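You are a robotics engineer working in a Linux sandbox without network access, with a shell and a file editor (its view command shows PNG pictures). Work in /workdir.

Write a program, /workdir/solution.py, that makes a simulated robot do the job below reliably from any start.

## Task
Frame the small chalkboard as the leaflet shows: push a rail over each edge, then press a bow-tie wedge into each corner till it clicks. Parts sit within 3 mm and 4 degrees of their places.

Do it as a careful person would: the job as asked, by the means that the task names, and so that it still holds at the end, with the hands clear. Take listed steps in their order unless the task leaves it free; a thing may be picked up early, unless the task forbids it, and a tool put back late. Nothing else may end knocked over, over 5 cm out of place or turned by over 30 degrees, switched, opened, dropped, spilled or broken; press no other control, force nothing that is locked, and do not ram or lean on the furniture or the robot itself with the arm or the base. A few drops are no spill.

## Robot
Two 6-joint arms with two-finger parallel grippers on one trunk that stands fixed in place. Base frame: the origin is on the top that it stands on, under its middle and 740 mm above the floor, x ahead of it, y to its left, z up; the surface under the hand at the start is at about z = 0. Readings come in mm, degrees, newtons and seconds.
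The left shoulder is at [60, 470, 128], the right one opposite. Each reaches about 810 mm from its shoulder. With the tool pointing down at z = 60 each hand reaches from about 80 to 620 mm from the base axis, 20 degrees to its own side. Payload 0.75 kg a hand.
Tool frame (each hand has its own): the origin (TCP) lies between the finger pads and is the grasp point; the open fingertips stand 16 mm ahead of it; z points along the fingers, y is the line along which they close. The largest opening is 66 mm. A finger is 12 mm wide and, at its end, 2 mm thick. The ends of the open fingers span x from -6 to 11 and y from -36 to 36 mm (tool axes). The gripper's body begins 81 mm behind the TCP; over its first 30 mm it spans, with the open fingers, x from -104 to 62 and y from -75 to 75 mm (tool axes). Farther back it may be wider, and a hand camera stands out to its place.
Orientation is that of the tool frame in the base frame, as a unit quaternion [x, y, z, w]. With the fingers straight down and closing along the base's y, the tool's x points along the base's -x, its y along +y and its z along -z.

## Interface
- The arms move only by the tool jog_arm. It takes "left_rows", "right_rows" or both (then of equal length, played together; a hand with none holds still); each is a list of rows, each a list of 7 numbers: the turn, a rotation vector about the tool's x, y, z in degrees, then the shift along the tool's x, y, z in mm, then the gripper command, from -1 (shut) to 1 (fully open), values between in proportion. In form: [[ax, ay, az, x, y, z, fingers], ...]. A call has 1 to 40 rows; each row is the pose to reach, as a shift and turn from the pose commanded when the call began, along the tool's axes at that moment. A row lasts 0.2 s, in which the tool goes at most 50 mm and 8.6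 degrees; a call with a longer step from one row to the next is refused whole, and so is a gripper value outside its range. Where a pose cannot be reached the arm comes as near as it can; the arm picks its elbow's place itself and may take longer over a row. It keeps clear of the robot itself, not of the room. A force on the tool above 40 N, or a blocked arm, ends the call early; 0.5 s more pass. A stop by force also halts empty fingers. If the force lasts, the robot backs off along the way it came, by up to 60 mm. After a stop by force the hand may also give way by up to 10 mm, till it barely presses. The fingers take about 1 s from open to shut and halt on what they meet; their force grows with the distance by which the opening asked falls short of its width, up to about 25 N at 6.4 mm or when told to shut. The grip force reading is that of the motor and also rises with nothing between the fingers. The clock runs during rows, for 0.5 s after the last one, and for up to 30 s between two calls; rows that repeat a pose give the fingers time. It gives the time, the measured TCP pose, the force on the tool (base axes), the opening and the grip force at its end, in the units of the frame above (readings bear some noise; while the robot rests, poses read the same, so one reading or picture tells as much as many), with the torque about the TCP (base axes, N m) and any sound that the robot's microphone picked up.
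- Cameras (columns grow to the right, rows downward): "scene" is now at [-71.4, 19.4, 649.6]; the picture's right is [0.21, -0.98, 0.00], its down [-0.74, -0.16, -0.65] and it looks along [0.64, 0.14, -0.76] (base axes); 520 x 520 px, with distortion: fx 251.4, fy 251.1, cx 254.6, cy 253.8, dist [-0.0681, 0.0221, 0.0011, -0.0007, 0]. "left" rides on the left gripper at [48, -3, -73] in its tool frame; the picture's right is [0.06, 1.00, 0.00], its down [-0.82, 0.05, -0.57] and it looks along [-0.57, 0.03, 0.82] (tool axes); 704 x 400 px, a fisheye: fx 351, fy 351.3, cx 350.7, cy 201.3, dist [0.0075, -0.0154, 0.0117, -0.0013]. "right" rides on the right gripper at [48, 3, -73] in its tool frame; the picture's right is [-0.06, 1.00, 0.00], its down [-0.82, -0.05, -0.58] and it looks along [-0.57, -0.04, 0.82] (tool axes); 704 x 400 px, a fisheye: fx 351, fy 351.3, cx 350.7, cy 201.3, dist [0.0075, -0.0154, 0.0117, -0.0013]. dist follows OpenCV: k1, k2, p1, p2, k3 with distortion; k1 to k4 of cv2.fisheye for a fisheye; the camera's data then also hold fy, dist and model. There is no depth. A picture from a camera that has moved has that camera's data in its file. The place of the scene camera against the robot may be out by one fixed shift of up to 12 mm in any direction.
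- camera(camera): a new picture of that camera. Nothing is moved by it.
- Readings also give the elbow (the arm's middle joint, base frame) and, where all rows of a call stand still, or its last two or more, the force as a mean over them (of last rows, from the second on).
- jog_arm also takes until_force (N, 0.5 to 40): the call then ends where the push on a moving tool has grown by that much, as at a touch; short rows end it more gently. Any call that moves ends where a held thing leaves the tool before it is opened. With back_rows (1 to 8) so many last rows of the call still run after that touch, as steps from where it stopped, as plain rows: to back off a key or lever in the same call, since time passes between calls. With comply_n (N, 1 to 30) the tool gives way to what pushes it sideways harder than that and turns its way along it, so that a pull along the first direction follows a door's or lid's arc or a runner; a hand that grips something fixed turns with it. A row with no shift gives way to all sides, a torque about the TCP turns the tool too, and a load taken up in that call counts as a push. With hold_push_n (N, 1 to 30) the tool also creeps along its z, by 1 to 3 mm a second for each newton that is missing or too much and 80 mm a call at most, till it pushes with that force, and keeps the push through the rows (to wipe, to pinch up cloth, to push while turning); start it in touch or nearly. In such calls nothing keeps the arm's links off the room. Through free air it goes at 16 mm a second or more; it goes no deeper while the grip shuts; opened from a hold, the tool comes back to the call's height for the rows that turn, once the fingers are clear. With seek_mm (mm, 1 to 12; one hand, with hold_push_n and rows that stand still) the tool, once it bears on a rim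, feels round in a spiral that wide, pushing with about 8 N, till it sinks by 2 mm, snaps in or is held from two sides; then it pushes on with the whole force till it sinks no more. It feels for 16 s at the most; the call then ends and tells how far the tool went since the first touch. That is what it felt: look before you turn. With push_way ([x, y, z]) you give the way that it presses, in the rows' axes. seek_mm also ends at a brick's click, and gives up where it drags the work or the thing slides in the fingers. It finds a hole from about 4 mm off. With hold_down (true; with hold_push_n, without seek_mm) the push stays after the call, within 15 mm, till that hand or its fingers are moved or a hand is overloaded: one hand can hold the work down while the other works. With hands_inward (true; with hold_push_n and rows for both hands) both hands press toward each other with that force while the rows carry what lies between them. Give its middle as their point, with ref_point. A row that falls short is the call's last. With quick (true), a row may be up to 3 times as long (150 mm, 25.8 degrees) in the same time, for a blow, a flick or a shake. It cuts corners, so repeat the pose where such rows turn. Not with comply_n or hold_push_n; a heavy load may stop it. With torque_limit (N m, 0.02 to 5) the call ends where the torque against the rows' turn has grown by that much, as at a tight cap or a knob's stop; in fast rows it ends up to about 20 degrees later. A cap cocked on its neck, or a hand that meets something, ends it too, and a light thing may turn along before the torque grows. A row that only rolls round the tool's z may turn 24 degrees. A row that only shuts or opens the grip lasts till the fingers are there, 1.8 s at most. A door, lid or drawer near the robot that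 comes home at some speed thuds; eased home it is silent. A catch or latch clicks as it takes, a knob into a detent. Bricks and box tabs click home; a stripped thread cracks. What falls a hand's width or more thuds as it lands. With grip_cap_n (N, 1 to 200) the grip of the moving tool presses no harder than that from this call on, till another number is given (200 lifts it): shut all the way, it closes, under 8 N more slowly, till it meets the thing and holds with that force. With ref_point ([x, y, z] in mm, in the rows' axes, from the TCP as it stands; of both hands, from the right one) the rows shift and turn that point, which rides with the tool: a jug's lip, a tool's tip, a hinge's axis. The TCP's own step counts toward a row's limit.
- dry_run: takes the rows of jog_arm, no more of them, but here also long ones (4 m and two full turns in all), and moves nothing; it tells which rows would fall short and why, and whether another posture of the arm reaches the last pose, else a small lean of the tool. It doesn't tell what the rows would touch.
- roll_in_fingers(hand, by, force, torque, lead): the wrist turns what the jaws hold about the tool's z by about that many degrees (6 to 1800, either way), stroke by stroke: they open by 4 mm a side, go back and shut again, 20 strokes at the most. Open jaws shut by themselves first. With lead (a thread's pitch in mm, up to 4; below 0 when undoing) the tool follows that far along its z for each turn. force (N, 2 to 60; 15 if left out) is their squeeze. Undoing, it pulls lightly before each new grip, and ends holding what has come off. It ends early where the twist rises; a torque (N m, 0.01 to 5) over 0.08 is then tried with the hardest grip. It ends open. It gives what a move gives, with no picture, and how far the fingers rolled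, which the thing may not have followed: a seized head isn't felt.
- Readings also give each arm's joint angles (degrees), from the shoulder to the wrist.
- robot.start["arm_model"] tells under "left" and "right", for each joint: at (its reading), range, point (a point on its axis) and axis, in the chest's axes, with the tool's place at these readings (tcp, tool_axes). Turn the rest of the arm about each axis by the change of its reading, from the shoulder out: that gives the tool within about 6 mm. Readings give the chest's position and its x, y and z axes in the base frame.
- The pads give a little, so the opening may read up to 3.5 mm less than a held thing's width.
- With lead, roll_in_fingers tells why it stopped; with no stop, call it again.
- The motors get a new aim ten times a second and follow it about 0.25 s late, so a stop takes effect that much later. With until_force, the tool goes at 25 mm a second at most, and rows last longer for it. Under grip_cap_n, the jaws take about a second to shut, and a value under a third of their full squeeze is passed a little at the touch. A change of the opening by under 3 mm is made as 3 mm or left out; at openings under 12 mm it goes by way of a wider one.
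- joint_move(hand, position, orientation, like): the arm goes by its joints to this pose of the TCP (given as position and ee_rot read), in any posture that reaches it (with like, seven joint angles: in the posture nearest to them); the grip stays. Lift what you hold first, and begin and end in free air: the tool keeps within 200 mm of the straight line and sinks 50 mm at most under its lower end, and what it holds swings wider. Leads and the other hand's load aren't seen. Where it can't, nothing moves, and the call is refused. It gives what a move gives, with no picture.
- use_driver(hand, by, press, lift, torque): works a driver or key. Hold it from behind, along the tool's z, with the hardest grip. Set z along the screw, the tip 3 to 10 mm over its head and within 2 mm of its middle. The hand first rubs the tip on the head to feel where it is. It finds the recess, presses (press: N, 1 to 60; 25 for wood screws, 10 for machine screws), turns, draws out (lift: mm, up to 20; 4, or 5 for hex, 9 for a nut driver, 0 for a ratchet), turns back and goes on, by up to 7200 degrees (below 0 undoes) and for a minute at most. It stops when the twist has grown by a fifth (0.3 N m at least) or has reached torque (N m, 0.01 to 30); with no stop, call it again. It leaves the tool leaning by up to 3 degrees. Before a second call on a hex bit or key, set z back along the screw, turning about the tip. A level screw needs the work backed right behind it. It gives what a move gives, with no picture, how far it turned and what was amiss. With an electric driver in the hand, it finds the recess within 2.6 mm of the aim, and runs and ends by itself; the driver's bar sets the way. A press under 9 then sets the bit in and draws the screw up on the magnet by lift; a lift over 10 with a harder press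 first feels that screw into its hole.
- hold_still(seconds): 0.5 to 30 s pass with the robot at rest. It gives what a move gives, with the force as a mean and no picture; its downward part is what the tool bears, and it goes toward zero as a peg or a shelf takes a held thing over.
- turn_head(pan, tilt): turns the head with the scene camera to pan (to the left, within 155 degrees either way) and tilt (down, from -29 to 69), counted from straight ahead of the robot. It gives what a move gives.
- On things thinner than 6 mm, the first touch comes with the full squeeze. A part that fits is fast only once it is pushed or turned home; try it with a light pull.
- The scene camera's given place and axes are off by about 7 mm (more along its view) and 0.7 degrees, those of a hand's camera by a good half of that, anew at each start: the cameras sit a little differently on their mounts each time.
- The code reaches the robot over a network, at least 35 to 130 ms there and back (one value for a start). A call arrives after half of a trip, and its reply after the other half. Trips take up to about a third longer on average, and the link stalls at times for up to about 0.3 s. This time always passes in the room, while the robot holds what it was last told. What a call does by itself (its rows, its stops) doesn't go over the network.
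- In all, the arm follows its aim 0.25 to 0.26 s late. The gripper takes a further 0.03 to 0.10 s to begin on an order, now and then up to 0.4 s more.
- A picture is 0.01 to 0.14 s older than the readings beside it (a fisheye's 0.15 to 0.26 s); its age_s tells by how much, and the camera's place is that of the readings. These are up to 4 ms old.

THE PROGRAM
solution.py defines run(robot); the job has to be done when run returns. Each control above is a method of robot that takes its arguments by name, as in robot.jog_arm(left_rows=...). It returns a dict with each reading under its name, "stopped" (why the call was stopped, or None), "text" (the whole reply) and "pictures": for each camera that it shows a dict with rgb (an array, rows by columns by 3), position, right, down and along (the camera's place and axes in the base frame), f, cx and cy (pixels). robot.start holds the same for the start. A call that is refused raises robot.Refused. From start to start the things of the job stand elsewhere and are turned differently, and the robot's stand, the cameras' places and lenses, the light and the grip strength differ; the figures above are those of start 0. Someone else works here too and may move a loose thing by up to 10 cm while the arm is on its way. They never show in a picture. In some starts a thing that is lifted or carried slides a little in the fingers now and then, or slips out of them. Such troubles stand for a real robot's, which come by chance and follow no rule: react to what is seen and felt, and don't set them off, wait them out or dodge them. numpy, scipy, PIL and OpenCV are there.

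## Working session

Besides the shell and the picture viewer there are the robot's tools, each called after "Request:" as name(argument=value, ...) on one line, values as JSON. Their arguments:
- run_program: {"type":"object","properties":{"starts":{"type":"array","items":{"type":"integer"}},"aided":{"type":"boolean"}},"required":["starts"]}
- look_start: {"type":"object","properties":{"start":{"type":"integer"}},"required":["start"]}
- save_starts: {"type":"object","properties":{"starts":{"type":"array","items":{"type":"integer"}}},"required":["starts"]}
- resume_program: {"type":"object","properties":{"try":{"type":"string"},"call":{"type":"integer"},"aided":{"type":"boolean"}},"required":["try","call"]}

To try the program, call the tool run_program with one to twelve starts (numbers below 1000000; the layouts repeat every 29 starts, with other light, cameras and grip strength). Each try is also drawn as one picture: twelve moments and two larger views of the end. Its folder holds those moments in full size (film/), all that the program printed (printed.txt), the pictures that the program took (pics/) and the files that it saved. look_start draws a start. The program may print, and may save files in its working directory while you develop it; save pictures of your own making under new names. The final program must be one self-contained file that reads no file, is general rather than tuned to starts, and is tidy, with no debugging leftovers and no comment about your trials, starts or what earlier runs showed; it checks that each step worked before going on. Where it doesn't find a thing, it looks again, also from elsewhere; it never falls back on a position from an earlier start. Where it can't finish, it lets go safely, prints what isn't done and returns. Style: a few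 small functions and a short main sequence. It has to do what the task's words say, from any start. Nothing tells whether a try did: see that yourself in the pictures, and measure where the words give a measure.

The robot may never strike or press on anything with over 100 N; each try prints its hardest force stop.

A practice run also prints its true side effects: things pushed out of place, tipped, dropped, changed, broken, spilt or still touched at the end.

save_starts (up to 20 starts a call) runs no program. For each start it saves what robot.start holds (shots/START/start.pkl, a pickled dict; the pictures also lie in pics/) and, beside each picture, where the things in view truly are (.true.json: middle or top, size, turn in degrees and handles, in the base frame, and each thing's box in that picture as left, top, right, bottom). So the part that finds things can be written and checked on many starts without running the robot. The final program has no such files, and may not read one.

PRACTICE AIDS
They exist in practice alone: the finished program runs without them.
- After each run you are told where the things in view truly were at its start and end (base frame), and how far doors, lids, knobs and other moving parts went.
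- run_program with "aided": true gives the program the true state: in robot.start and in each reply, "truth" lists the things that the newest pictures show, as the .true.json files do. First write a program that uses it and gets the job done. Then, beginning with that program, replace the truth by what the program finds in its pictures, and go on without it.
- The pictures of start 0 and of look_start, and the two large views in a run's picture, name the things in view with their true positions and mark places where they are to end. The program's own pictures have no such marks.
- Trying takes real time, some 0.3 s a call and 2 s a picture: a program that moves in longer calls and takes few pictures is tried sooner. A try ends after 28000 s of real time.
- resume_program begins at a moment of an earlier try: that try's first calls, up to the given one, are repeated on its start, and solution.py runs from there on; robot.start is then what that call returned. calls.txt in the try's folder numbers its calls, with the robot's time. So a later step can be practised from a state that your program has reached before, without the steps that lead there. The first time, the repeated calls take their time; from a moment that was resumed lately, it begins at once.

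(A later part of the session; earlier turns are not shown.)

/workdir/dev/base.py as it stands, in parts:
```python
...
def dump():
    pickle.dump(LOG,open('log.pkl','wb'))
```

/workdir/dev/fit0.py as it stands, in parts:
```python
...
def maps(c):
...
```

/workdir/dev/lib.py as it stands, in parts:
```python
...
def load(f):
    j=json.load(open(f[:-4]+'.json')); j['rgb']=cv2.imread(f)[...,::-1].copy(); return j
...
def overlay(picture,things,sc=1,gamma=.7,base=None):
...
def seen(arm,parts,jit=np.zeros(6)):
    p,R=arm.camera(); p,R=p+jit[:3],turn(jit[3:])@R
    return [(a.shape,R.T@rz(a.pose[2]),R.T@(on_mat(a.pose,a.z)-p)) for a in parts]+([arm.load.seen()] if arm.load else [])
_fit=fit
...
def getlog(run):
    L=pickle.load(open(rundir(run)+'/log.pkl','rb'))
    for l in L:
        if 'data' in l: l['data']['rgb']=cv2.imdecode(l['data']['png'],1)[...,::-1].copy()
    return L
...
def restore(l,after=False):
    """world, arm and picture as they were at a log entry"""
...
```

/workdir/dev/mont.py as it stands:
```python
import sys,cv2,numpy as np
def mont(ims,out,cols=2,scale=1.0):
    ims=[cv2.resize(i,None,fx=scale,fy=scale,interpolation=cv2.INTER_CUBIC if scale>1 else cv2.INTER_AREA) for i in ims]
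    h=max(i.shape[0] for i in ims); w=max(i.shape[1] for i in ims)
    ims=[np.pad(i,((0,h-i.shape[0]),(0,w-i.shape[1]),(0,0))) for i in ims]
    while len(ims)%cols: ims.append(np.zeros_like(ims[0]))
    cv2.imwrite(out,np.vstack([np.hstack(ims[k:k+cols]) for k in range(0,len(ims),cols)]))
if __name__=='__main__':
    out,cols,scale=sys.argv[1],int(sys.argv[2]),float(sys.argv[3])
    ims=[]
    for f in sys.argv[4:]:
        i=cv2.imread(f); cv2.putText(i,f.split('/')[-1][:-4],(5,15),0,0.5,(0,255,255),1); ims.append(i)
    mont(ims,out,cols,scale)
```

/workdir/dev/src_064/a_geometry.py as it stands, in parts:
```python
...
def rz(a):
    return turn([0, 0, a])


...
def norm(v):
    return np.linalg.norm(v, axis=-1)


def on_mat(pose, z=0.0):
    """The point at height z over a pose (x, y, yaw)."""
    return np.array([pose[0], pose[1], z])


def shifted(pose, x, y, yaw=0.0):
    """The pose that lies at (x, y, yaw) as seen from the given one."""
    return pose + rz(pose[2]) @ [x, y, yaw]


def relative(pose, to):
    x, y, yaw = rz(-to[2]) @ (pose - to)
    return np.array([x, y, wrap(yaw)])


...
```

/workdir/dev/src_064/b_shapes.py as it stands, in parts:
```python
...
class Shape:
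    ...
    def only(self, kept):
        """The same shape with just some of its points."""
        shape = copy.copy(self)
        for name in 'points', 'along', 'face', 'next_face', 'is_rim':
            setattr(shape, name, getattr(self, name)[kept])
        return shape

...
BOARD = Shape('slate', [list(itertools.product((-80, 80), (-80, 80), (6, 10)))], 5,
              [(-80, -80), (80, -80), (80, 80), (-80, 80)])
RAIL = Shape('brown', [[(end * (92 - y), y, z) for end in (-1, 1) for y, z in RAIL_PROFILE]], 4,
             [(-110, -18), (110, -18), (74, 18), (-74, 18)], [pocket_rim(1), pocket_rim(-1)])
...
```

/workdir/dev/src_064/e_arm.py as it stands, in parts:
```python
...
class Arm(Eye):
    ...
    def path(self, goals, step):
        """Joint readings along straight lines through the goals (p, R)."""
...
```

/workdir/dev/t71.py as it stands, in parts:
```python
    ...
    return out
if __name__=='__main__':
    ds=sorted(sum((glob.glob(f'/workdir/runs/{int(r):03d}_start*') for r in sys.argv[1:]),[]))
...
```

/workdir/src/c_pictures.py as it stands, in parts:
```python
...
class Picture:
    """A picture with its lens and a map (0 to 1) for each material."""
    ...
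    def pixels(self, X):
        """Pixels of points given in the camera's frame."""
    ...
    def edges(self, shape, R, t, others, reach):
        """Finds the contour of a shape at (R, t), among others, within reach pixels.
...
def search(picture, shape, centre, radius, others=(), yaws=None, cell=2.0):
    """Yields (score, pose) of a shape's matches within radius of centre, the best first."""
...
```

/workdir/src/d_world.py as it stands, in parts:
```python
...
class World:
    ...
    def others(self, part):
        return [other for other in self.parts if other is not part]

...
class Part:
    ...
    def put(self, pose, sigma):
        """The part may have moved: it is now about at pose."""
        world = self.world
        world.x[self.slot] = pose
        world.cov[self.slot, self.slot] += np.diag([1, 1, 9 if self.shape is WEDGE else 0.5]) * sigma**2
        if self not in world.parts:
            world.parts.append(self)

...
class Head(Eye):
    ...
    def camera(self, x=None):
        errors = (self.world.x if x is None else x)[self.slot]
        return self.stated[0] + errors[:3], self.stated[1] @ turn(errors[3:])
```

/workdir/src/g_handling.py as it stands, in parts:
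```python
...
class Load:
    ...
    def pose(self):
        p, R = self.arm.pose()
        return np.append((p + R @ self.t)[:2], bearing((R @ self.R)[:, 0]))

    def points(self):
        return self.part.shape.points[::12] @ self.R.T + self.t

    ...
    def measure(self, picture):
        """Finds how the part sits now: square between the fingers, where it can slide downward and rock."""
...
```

View /workdir/dev/m1.png

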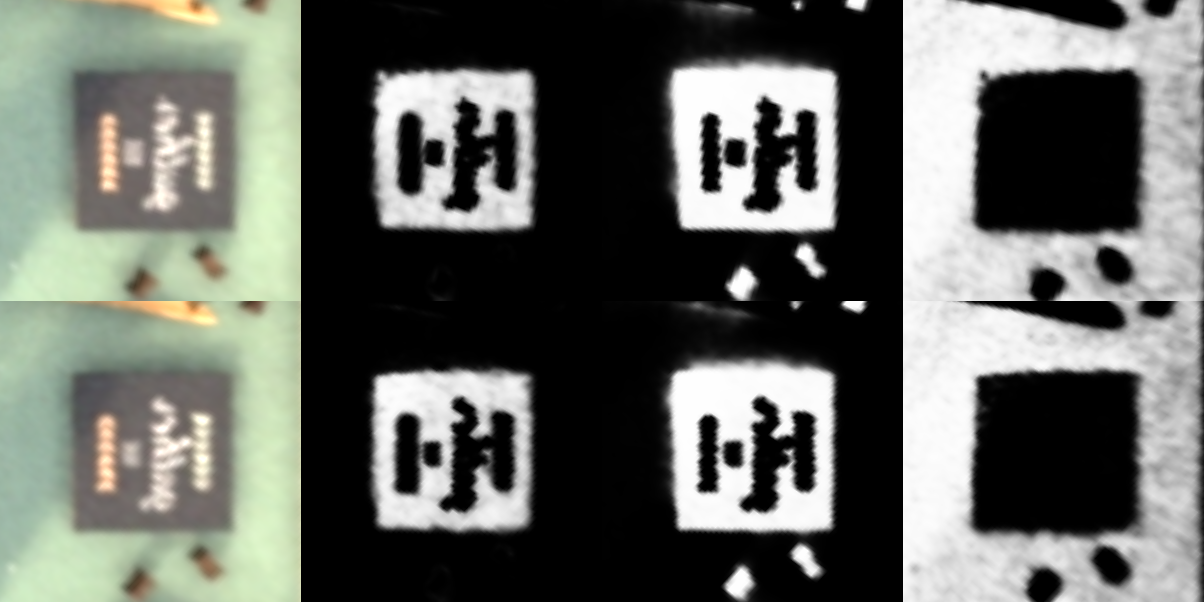

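```bash
cd /workdir; cat > dev/t76.py <<'E'
from lib import *
import re
from scipy.ndimage import grey_closing
seen_={}
for d in sorted(glob.glob('/workdir/runs/0[4-6]*_start*')):
    n=int(d.split('start')[1]); fs=sorted(glob.glob(d+'/pics/*_scene.png'))
    if len(fs)>1 and int(os.path.basename(fs[1])[:3])<8: seen_[n]=fs[1]
print(len(seen_))
out=[]
for n,f in sorted(seen_.items()):
    P=Picture(load(f)); a=list(itertools.islice(search(P,BOARD,np.array([330,150]),400,cell=3),2))
    P.maps['slate']=grey_closing(P.maps['slate'],9)
    b=list(itertools.islice(search(P,BOARD,np.array([330,150]),400,cell=3),2))
    out.append((n,a[0][0],a[1][0],b[0][0],b[1][0],*a[1][1][:2],norm((a[0][1]-b[0][1])[:2])))
out=np.array(out); print(out[out[:,1].argsort()][:14]); print(out[out[:,2].argsort()][-6:]); print(out[out[:,4].argsort()][-4:]);print(out[:,3].min(), out[:,-1].max())
E
cd dev; python t76.py; sed -n 104,180p ../runs/067_start71/trace.txt | cut -c1-260
```

```text
73
[[ 80.     0.53   0.4    0.77   0.44  87.   447.     0.  ]
 [ 46.     0.58   0.41   0.8    0.43  81.   456.     0.  ]
 [ 71.     0.6    0.4    0.8    0.44  84.   453.     0.  ]
 [ 40.     0.61   0.4    0.8    0.42  69.   450.     0.  ]
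 [ 31.     0.61   0.4    0.77   0.42  78.   459.     0.  ]
 [ 18.     0.62   0.4    0.82   0.43  75.   444.     0.  ]
 [ 24.     0.62   0.39   0.84   0.43  87.   456.     0.  ]
 [ 42.     0.63   0.39   0.82   0.42  66.   447.     0.  ]
 [ 17.     0.63   0.42   0.81   0.44  84.   438.     3.  ]
 [ 28.     0.63   0.39   0.8    0.42  78.   441.     0.  ]
 [ 65.     0.64   0.42   0.81   0.43  66.   450.     0.  ]
 [ 48.     0.64   0.39   0.83   0.42  81.   453.     0.  ]
 [ 34.     0.64   0.39   0.83   0.43  81.   435.     0.  ]
 [ 59.     0.64   0.4    0.83   0.43  84.   447.     0.  ]]
[[ 10.     0.66   0.42   0.83   0.44  69.   447.     0.  ]
 [ 66.     0.67   0.42   0.85   0.45  63.   447.     0.  ]
 [ 49.     0.69   0.43   0.86   0.44  81.   435.     0.  ]
 [ 47.     0.66   0.43   0.84   0.44  84.   447.     0.  ]
 [ 55.     0.65   0.43   0.83   0.45  81.   450.     0.  ]
 [ 32.     0.68   0.44   0.84   0.45  84.   444.     0.  ]]
[[ 66.     0.67   0.42   0.85   0.45  63.   447.     0.  ]
 [ 55.     0.65   0.43   0.83   0.45  81.   450.     0.  ]
 [ 20.     0.66   0.38   0.85   0.45  81.   441.     0.  ]
 [ 23.     0.71   0.4    0.86   0.46  81.   432.     0.  ]]
0.770971417427063 3.0
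137  SNAP 137
137  fit_rail  90
137    lay_rail  90
137      survey 
140        board 0.55 [9. 6.] -0.1
142       -> B[361.11 123.59   0.12] R[268.83 123.34 -90.29] R[361.15  32.09   0.09] R[252. 305. 177.] R[321. 395. 195.] W[ 288. -142.   24.] W[ 381. -208.   48.] W[180. 137.  48.] W[ 231. -334.   12.] 3.3s
142      fetch  R[252. 305. 177.] ([467.11 123.81  90.12]) 0 (left right)
142        easiest <14> R[252. 305. 177.] 0 14
142         -> None 0.0s
142        detours  R[252. 305. 177.] ([467.11 123.81  90.12]) 0
142         -> <14> 0.0s
142        easiest <28> R[252. 305. 177.] 0 150
144         -> (left [-1.35  0.   24.19]y180l10s0 [467.11 123.81  90.12]) 0.0s
146        look left R[252. 305. 177.]
147          measure True [0.94 0.8 ] R[251.39 300.98 175.08] jit 0.03 0.03
147         -> True 0.2s
147        grasp left [252.74 300.86  24.19] y-5l10s0 36 3
148          . move True z 44.2 miss [-0.34  1.18 -0.62] [0.05 0.1  0.06] F [ 0.1  0.1 -0.5]
149          . move True z 24.2 miss [-0.73  0.01  0.95] [-0.2   0.01  0.16] F [ 0.2 -0.4  3.1]
153        load [0.8  0.71] [ 0.03  0.08  0.35  0.02 -0.34  0.16] w 35.5
153      carry left [467.11 123.81  90.12] 0
155        load [0.65 0.64] [ 0.05 -0.07  0.18 -0.03 -0.07  0.24] w 35.5
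155      measure True [1. 0.] B[361.44 124.01   0.09] jit 0.12 0.05
155      set_down left [467.55 123.76  25.23] y-90l10s-0
156        . move True z 52.2 miss [-0.38  1.1  -0.19] [0.17 0.   0.2 ] F [ 0.4  0.1 -0.8]
157        . move True z 24.2 miss [0.38 0.26 2.59] [ 0.08  0.05 -0.21] F [-2.7  2.   5.9]
157        release left
159      look left R[467.8  124.47  89.88]
160        measure False [0.65 0.13] R[467.8  124.47  89.88] jit 0.05 0.02
160        measure False [0.65 0.13] R[467.85 124.47  89.88] jit 0.04 0.03
160        measure True [0.58 0.37] R[469.63 103.22  90.03] jit 0.05 0.02
160       -> False 0.5s
160    steer  R[469.63 103.22  90.03] 0 
162      . move True z 80.4 miss [-0.03  0.06  4.44] [-0.04 -0.25 -0.36] F [-5.5  5.1 -2. ]
163      look left R[469.63 103.22  90.03]
164        measure True [0.72 0.37] R[467.92 105.2   90.02] jit 0.11 0.02 [ 0.48  1.08 -0.15] [0.41 0.3  0.09] [-18.25 -15.81   0.25]
164       -> True 0.1s
164      grasp left [467.92 101.2   30.4 ] y-90l0s0 36
165        . move True z 50.4 miss [-0.43 -0.2   1.95] [-0.03 -0.08  0.13] F [-4.6  5.  -0.9]
166        . move True z 30.4 miss [-0.18 -0.54  0.45] [-0.27 -0.33 -0.19] F [ 0.7 -0.7  3.1]
169      measure True [0.57 0.37] R[467.96 104.4   90.17] jit 0.14 0.02 [ 0.38  1.46 -0.24] [0.9  0.51 0.14] [-19.16 -16.3    0.35]
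170      . move True z 30.8 miss [ 0.75 -1.54 -0.03] [ 0.   -0.33 -0.3 ] F [ 7.5 -7.   1. ]
174      measure True [0.69 0.43] R[455.04 122.05  89.34] jit 0.06 0.02 [ 0.38  1.46 -0.23] [1.03 0.24 0.02] [-1.61 -3.31 -0.5 ]
177      . nudge [-3.31  1.62  0.5 ] got [-4.64  1.71 -0.01] 0.48 lead [-0.03  0.44  0.16] F [-0.7  0.9 -0.8]
178      measure True [0.71 0.45] R[450.74 123.88  89.82] jit 0.06 0.03 [ 0.37  1.49 -0.23] [0.86 0.45 0.1 ] [ 0.23  0.98 -0.02]
181      . nudge [ 0.98 -0.23  0.02] got [ 1.08 -0.31  0.31] 0.00 lead [-0.09  0.13  0.21] F [ 2.1 -1.2  1.2]
182      measure True [0.78 0.45] R[451.63 123.78  89.79] jit 0.19 0.02 [ 0.35  1.55 -0.22] [1.03 0.53 0.11] [ 0.17  0.09 -0.05]
185      . move True z 80.9 miss [-0.   -0.36 -4.78] [0.16 0.32 0.  ] F [ 6.7 -5.4  0.1]
185      look left R[451.63 123.78  89.79]
186        measure True [0.77 0.45] R[451.44 124.24  89.86] jit 0.10 0.03 [ 0.35  1.64 -0.24] [1.04 0.74 0.22] [0.63 0.29 0.02]
186       -> True 0.1s
186  SNAP 186
186  fit_rail  180
186    lay_rail  180
186      survey 
189        board 0.49 [6. 6.] 0.2
191       -> B[359.72 123.87  -0.16] R[269.36 123.78 -90.4 ] R[360.5   32.61   0.06] R[451.44 124.24  89.86] R[321. 395. 195.] W[ 381. -208.   48.] W[ 288. -142.   24.] W[180. 137.  48.] W[ 588. -268.   12.] 3.2s
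191      fetch  R[321. 395. 195.] ([360.02 229.87 179.84]) 0 (left right)
191        easiest <14> R[321. 395. 195.] 0 14
193         -> (left [ 4.   0.  22.9]y0l0s0 [360.02 229.87 179.84]) 0.0s
195        look left R[321. 395. 195.]
196          measure True [0.8  0.64] R[316.49 391.15 192.95] jit 0.22 0.11
196         -> True 0.2s
196        grasp left [312.6  390.25  22.9 ] y-167l0s0 36 3
197          . move True z 42.9 miss [ 0.8   0.19 -0.27] [-0.18 -0.1  -0.15] F [ 1.5 -0.6 -0.6]
198          . move True z 22.9 miss [-0.74  0.27  0.6 ] [-0.28 -0.23 -0.15] F [0.2 0.3 2.2]
202        load [0.81 0.68] [-0.19  0.1   0.41  0.11 -0.24 -0.09] w 35.9
202      carry left [360.02 229.87 179.84] 0
204        load [0.74 0.73] [-0.01  0.11 -0.08  0.08  0.05 -0.07] w 35.5
204      measure True [0.6 0. ] B[359.95 120.5   -0.18] jit 0.06 0.02
204      set_down left [355.54 226.65  23.45] y180l-0s0
205        . move True z 50.4 miss [-0.89  0.33 -0.53] [ 0.11 -0.01 -0.26] F [-1.8  1.8 -1.5]
206          # stopped in row 6 (left hand): the force on the tool changed by as much as was asked; the commanded pose now lies on the row's line, as far along as the tool got []
206        . move False z 22.4 miss [-0.17  0.19 12.97] [-0.01 -0.47 -0.14] F [-2.3  0.9 -0.8]
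206        !! set_down Trouble('something is in the way of a part')
206      !! lay_rail Trouble('something is in the way of a part')
206    !! fit_rail Trouble('something is in the way of a part')
```

```bash
cd /workdir/dev; cat v.py; python v.py 67/71 159 163 185 sc=1.4 cols=1
```

```text
"""v.py run calls... [sc=1] [base=map] [crop=x0,y0,x1,y1] [cols=2] [before]"""
from lib import *
import mont
opt=dict(a.split('=') for a in sys.argv if '=' in a); calls=[int(a) for a in sys.argv[2:] if a.isdigit()]
ims=[]; sc=float(opt.get('sc',1))
for l in getlog(sys.argv[1]):
    if l['call'] in calls:
        W,A,P=restore(l,'before' not in sys.argv)
        for base in opt.get('base','').split(','):
            im=overlay(P,[] if 'raw' in sys.argv else seen(A,W.parts,W.jit),sc,base=base or None)
            if 'crop' in opt:
                x0,y0,x1,y1=[int(int(v)*sc) for v in opt['crop'].split(',')]; im=im[y0:y1,x0:x1].copy()
            cv2.putText(im,f"{l['call']} {l['tag']}",(5,15),0,.5,(0,255,255),1); ims.append(im)
mont.mont(ims,'/workdir/dev/m1.png',int(opt.get('cols',2)))Traceback (most recent call last):
  File "/workdir/dev/v.py", line 14, in <module>
    mont.mont(ims,'/workdir/dev/m1.png',int(opt.get('cols',2)))
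    ~~~~~~~~~^^^^^^^^^^^^^^^^^^^^^^^^^^^^^^^^^^^^^^^^^^^^^^^^^^
  File "/workdir/dev/mont.py", line 4, in mont
    h=max(i.shape[0] for i in ims); w=max(i.shape[1] for i in ims)
ValueError: max() iterable argument is empty
```

View /workdir/dev/m1.png

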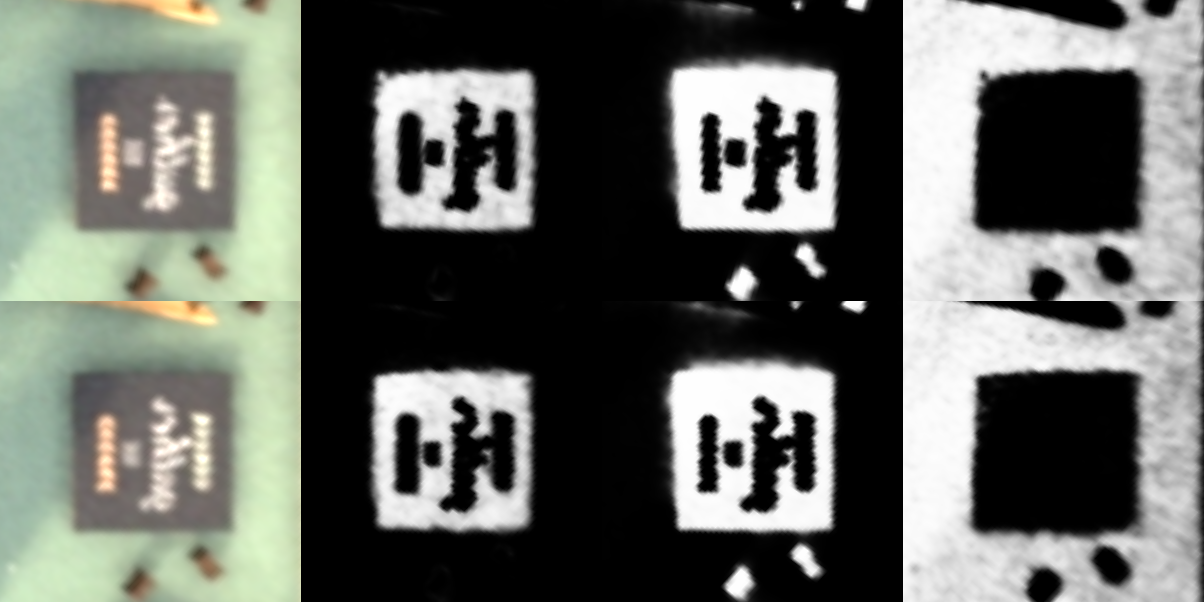

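```bash
cd /workdir/dev; python v.py 67/71 160 186 sc=1 cols=3 base=,brown,light before; cp m1.png m2.png;  python v.py 67/71 160 164 sc=1.3 cols=2; python -c "
import cv2,numpy as np
a=cv2.imread('m2.png');b=cv2.imread('m1.png');a=cv2.resize(a,(b.shape[1],int(a.shape[0]*b.shape[1]/a.shape[1])));cv2.imwrite('m1.png',np.vstack([a,b]))"
```

```text
(no output)
```

View /workdir/dev/m1.png

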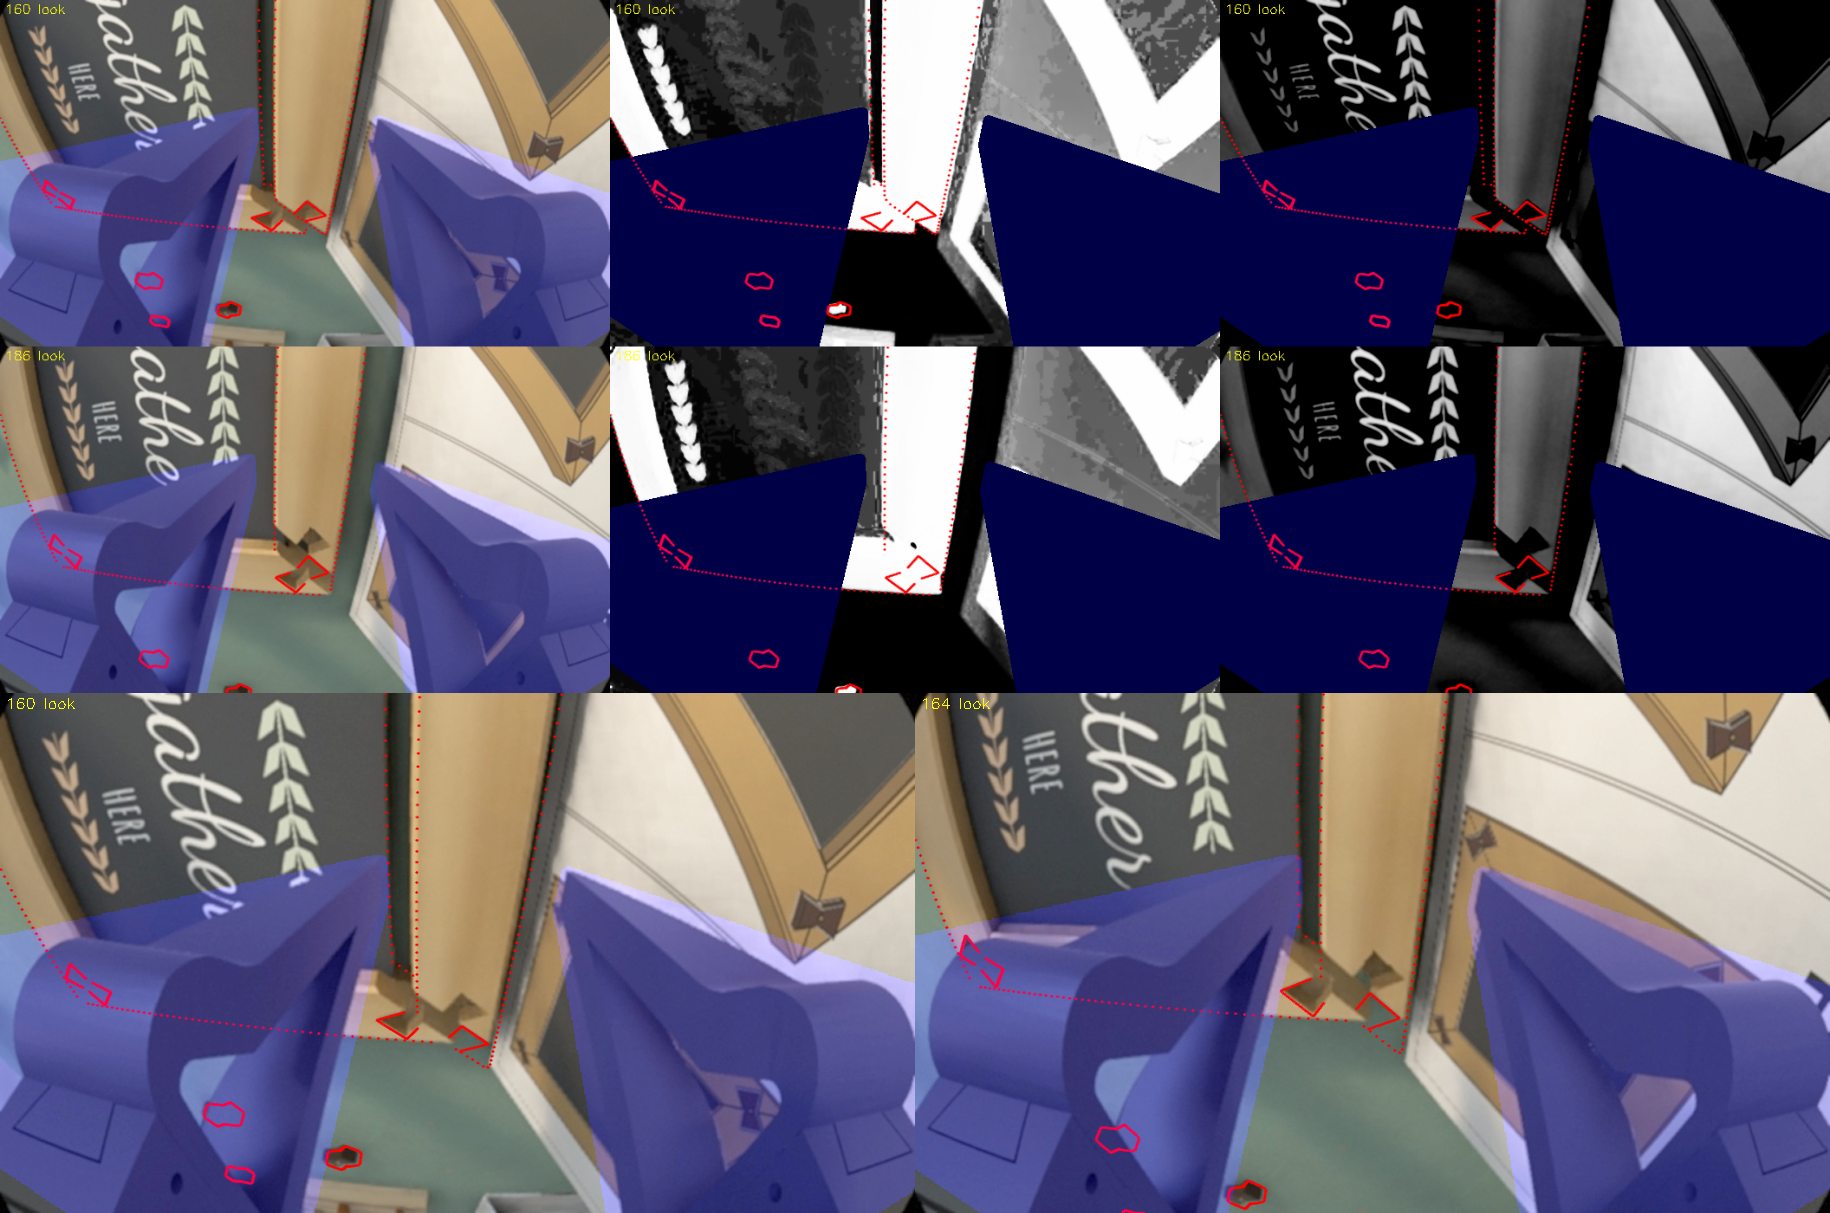

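```bash
cd /workdir/dev; cat > t77.py <<'E'
from lib import *
L={l['call']:l for l in getlog(sys.argv[1])}
ims=[]
for call in map(int,sys.argv[2:]):
  for da in (0,):
    W,A,P=restore(L[call]); 
    rails=[p for p in W.parts if p.shape is RAIL]; eye=A.pose()[0]; part=min(rails,key=lambda r:norm(r.pose[:2]-eye[:2]))
    W.rails={k:r for k,r in enumerate(rails) if r is not part and norm((r.pose-W.board.pose)[:2])<100}
    print(part.pose,np.sqrt(np.diag(W.cov)[part.slot]))
    x0,c0=W.x.copy(),W.cov.copy()
    for along in range(-24,25,3):
        W.x,W.cov=x0.copy(),c0.copy(); part.put(shifted(part.pose,along,0),1.5)
        ok=A.measure(P,10,part); print(along,ok,np.array(LAST[2:]),relative(LAST[0][part.slot],x0[part.slot]))
    W.x,W.cov=x0.copy(),c0.copy()
    things=seen(A,[part]+W.others(part))
    im=overlay(P,things,6); raw=overlay(P,[],6)
    i,uv,nrm,inv=P.edges(*things[0],things[1:],6)
    for u in uv: cv2.circle(im,np.int32((u+.5)*6-.5),2,(0,255,0),-1)
    c=np.int32(P.pixels(RAIL.points[RAIL.is_rim]@things[0][1].T+things[0][2]).reshape(2,-1,2).mean(1)); c=c[abs(c[:,1]-200).argmin()]*6
    ims.append(np.hstack([raw[c[1]-300:c[1]+300,c[0]-400:c[0]+300],im[c[1]-300:c[1]+300,c[0]-400:c[0]+300]]))
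cv2.imwrite('m1.png',np.vstack(ims))
E
python t77.py 67/71 160
```

```text
[467.8  124.47  89.88] [2.58 2.34 1.09]Traceback (most recent call last):
  File "/workdir/dev/t77.py", line 13, in <module>
    ok=A.measure(P,10,part); print(along,ok,np.array(LAST[2:]),relative(LAST[0][part.slot],x0[part.slot]))
                                                     ^^^^
NameError: name 'LAST' is not defined
```

View /workdir/dev/m1.png

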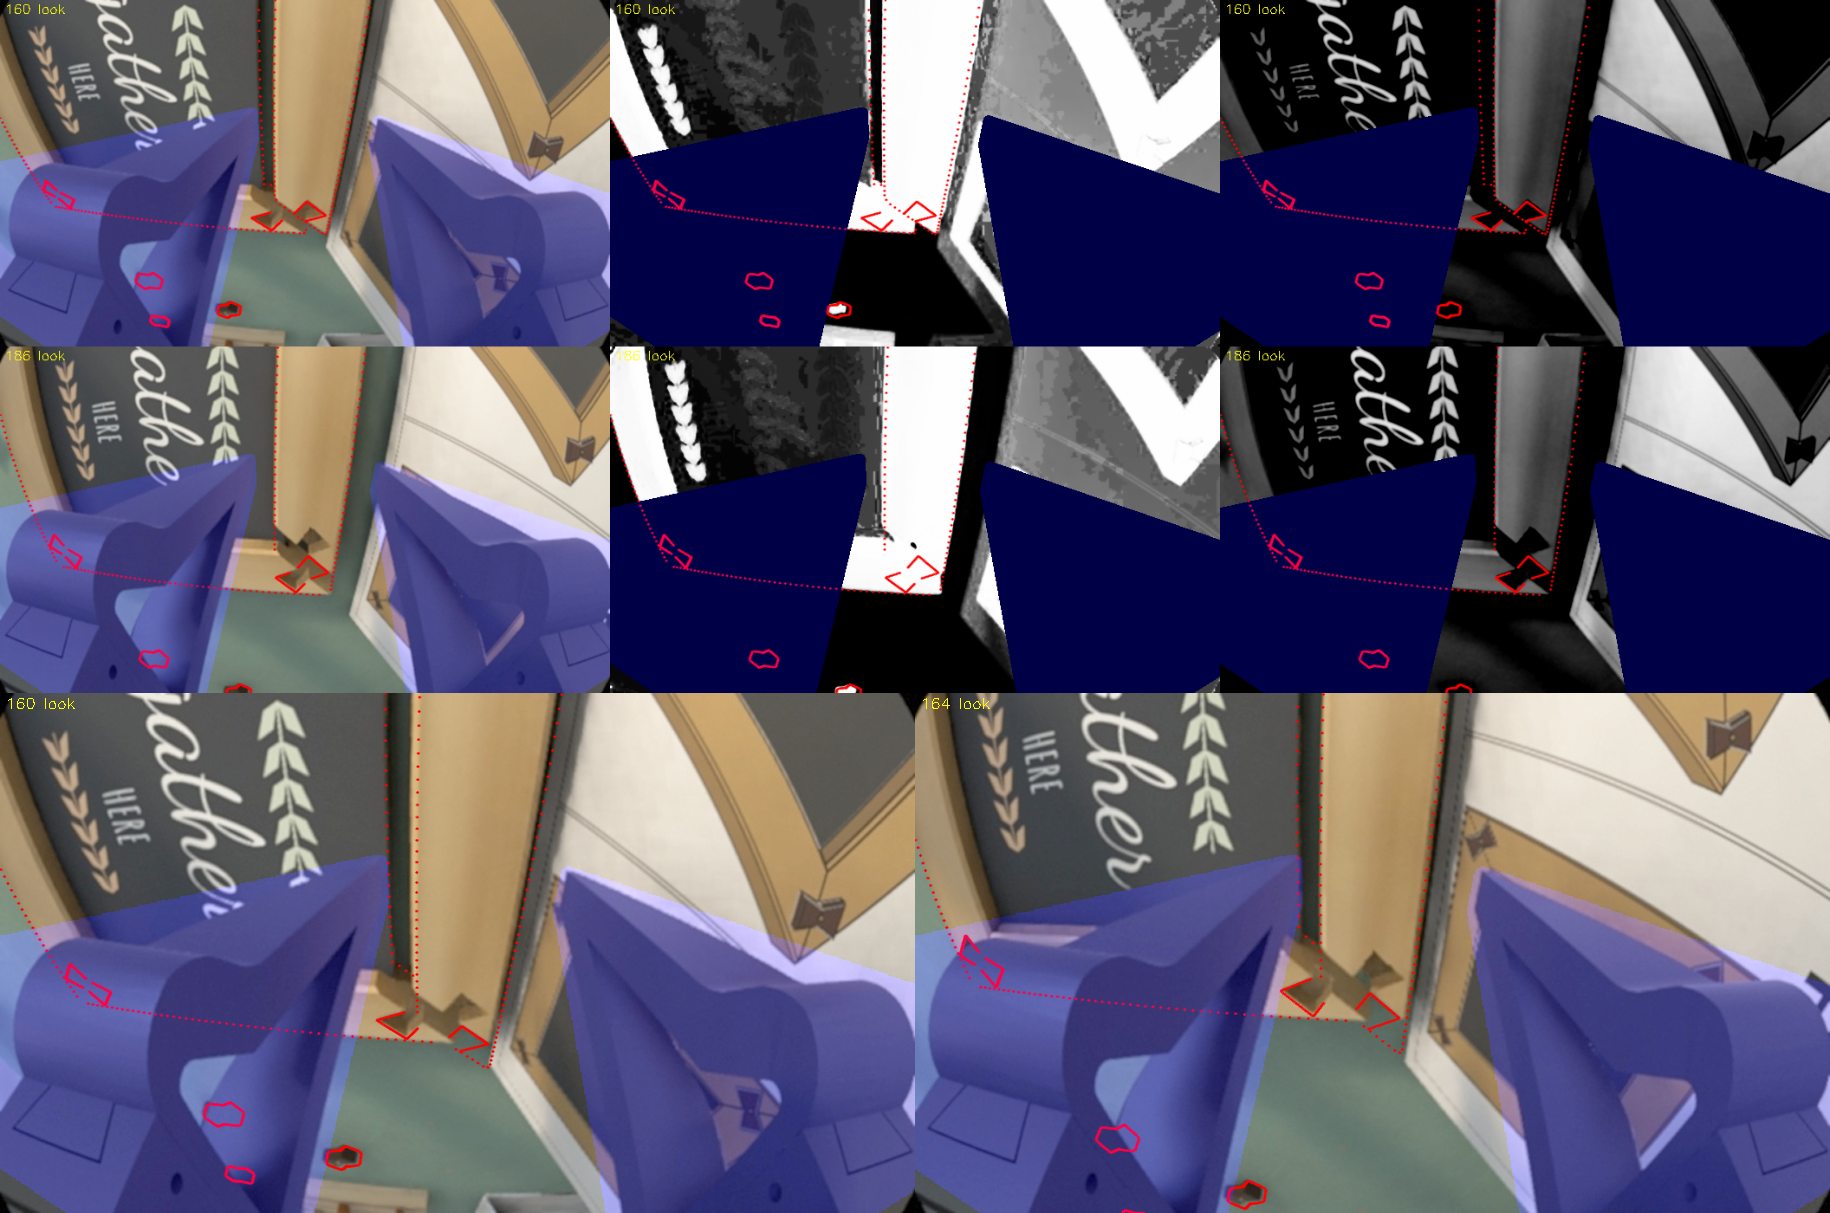

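```bash
cd /workdir/dev; sed -i 's/^from lib import \*/from lib import *\nimport lib/; s/LAST\[/lib.LAST[/g' t77.py; python t77.py 67/71 160 && echo ok
```

```text
[467.8  124.47  89.88] [2.58 2.34 1.09]
-24 True [0.61 0.37] [-21.55  -1.82   0.02]
-21 True [0.6  0.37] [-20.68  -1.72   0.07]
-18 True [0.61 0.37] [-19.77  -1.62   0.1 ]
-15 True [0.6  0.37] [-18.89  -1.51   0.15]
-12 True [0.61 0.37] [-17.98  -1.4    0.19]
-9 True [0.62 0.35] [-2.54 -1.92 -0.18]
-6 False [0.68 0.22] [-0.59 -1.58 -0.9 ]
-3 False [0.68 0.22] [ 0.12 -1.51 -0.8 ]
0 False [0.68 0.22] [ 0.83 -1.4  -0.72]
3 False [0.68 0.23] [ 1.56 -1.32 -0.63]
6 False [0.69 0.25] [ 2.28 -1.24 -0.54]
9 False [0.68 0.25] [ 3.03 -1.14 -0.44]
12 False [0.61 0.24] [ 5.65 -1.41  0.33]
15 False [0.53 0.02] [13.49 -1.57  0.18]
18 False [0.5  0.02] [18.11 -1.65  0.11]
21 False [0.5 0. ] [20.6  -1.6   0.13]
24 False [0.5 0. ] [23.96 -1.61  0.13]
ok
```

View /workdir/dev/m1.png

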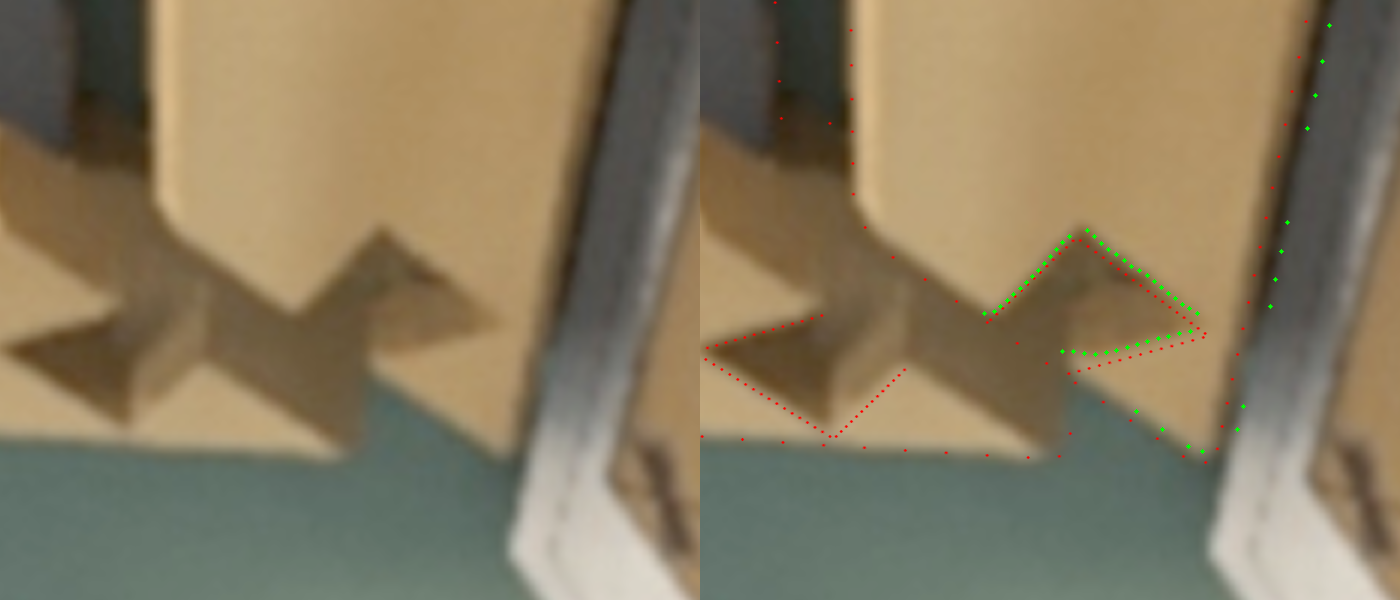

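```bash
cd /workdir/dev; nproc; cat > t78.py <<'E'
from lib import *
import lib, multiprocessing as mp
ENDS=RAIL.only(abs(RAIL.along[:,0])<0.9)
def ends_share(A,P,W,part,pose,sig):
    p,R=A.camera(); others=seen(A,W.others(part))
    def placed(x): return [(ENDS,R.T@rz(pose[2]),R.T@(on_mat(pose[:2]+x)-p))]+others
    x,_,share,_=lib._fit(P,placed,np.zeros(2),np.eye(2)*sig**2,6)
    return share,norm(x)
def job(run):
    out=[]
    for l in getlog(run):
        if l['tag'] not in('look','steer') or 'x1' not in l or l['parts1'][0][0]!='R': continue
        W,A,P=restore(l,True); part=W.parts[0]
        W.rails={k:r for k,r in enumerate(W.parts) if r is not part and r.shape is RAIL and norm((r.pose-W.board.pose)[:2])<100}
        x0,c0=W.x.copy(),W.cov.copy()
        for along in (0,-20,-11,11,20):
            W.x,W.cov=x0.copy(),c0.copy(); part.put(shifted(part.pose,along,0),3 if along else .5)
            A.measure(P,10,part); x,_,sh,least=lib.LAST; W.x=x[:len(x0)].copy()
            out.append((run,l['call'],along,relative(part.pose,x0[part.slot])[0],least,*ends_share(A,P,W,part,part.pose,1.5)))
    return out
if __name__=='__main__':
    runs=[f'{int(os.path.basename(d)[:3])}/{d.split("start")[1]}' for d in sorted(glob.glob('/workdir/runs/06[67]_start*'))]
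    with mp.Pool(4) as pool: res=sum(pool.map(job,runs),[])
    pickle.dump(res,open('t78.pkl','wb'))
E
time OMP_NUM_THREADS=1 timeout 570 python t78.py
```

```text
2
real	4m47.726s
user	9m22.601s
sys	0m0.921s
```

```bash
cd /workdir/dev; cat > t79.py <<'E'
import pickle,numpy as np
np.set_printoptions(precision=2,suppress=True,linewidth=200)
r=pickle.load(open('t78.pkl','rb')); r=[x for x in r if not(x[0]=='67/71' and 160<=x[1]<=186)]
good=[x for x in r if x[2]==0]; bad=[x for x in r if abs(x[3])>6]
for nm,s in('good',good),('bad',bad):
    a=np.array([x[3:] for x in s]); print(nm,len(a))
    for k in 1,2,3: print('  ',np.percentile(a[:,k],[0,1,3,10,50,90,97,99,100]))
print([(x[0],x[1],np.array(x[3:])) for x in sorted(good,key=lambda x:x[5])[:12]])
print([(x[0],x[1],np.array(x[3:])) for x in sorted(bad,key=lambda x:-x[5])[:12]])
print([(x[0],x[1],np.array(x[3:])) for x in sorted(bad,key=lambda x:-x[4])[:8]])
print([(x[1],x[2],np.array(x[3:])) for x in pickle.load(open('t78.pkl','rb')) if x[0]=='67/71' and 160<=x[1]<=186 and x[2] in(0,20)])
E
python t79.py
```

```text
good 959
   [0.   0.3  0.53 0.7  0.91 0.97 1.   1.   1.01]
   [0.   0.57 0.78 0.83 0.95 1.   1.   1.02 1.14]
   [0.   0.02 0.03 0.07 0.21 0.55 0.82 1.15 2.19]
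bad 2779
   [0.   0.   0.   0.   0.   0.27 0.43 0.59 1.  ]
   [0.   0.   0.   0.   0.02 0.29 0.55 0.82 1.  ]
   [0.   0.   0.   0.   0.18 0.83 3.57 6.28 9.63]
[('66/62', 32, array([-0.,  0.,  0.,  0.])), ('66/64', 70, array([0.14, 0.  , 0.  , 0.  ])), ('66/68', 157, array([-0.,  0.,  0.,  0.])), ('67/78', 118, array([-0.18,  0.  ,  0.  ,  0.  ])), ('67/75', 32, array([0.94, 0.  , 0.01, 0.56])), ('66/65', 164, array([-0.04,  0.  ,  0.02,  0.55])), ('66/69', 32, array([-4.78,  0.  ,  0.02,  0.46])), ('67/72', 191, array([1.34, 0.02, 0.02, 0.11])), ('66/63', 140, array([0.13, 0.28, 0.31, 1.16])), ('67/76', 509, array([-0.15,  0.81,  0.53,  0.47])), ('67/79', 128, array([0.28, 0.59, 0.59, 0.44])), ('67/79', 123, array([0.16, 0.53, 0.61, 0.43]))]
[('66/59', 246, array([6.78, 0.03, 1.  , 6.07])), ('66/63', 266, array([-6.18,  0.09,  1.  ,  6.53])), ('66/69', 256, array([7.64, 0.05, 1.  , 5.58])), ('67/70', 332, array([-6.73,  0.07,  1.  ,  6.71])), ('67/72', 122, array([6.25, 0.13, 1.  , 5.91])), ('67/72', 237, array([-6.25,  0.09,  1.  ,  5.88])), ('67/77', 251, array([-7.29,  0.07,  1.  ,  6.68])), ('67/78', 254, array([7.08, 0.24, 0.98, 6.73])), ('67/70', 142, array([-7.97,  0.05,  0.97,  6.9 ])), ('66/64', 394, array([-8.8 ,  0.  ,  0.96,  8.47])), ('67/75', 32, array([30.76,  0.9 ,  0.95,  0.24])), ('66/60', 115, array([-7.13,  0.03,  0.95,  6.83]))]
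[('66/66', 400, array([-20.05,   1.  ,   0.7 ,   0.02])), ('67/75', 32, array([30.76,  0.9 ,  0.95,  0.24])), ('67/72', 191, array([32.3 ,  0.84,  0.85,  0.09])), ('66/68', 148, array([-19.38,   0.75,   0.75,   0.11])), ('66/65', 576, array([19.92,  0.64,  0.62,  0.03])), ('66/69', 151, array([-20.25,   0.64,   0.63,   0.76])), ('67/67', 453, array([-19.79,   0.64,   0.64,   0.08])), ('67/73', 228, array([20.09,  0.64,  0.64,  0.21]))]
[(160, 0, array([0.43, 0.37, 0.37, 0.16])), (160, 20, array([22.06,  0.25,  0.81,  0.41])), (164, 0, array([-1.27,  0.35,  0.35,  0.02])), (164, 20, array([20.41,  0.17,  0.8 ,  0.26])), (169, 0, array([0.08, 0.38, 0.38, 0.04])), (169, 20, array([20.2 ,  0.26,  0.85,  0.11])), (174, 0, array([0.43, 0.43, 0.47, 1.52])), (174, 20, array([20.58,  0.64,  0.75,  0.33])), (178, 0, array([0.24, 0.45, 0.45, 0.21])), (178, 20, array([20.25,  0.62,  0.71,  0.5 ])), (182, 0, array([-0.06,  0.45,  0.45,  0.02])), (182, 20, array([19.9 ,  0.63,  0.75,  0.2 ])), (186, 0, array([0.43, 0.45, 0.45, 0.15])), (186, 20, array([20.14,  0.78,  0.71,  0.37]))]
```

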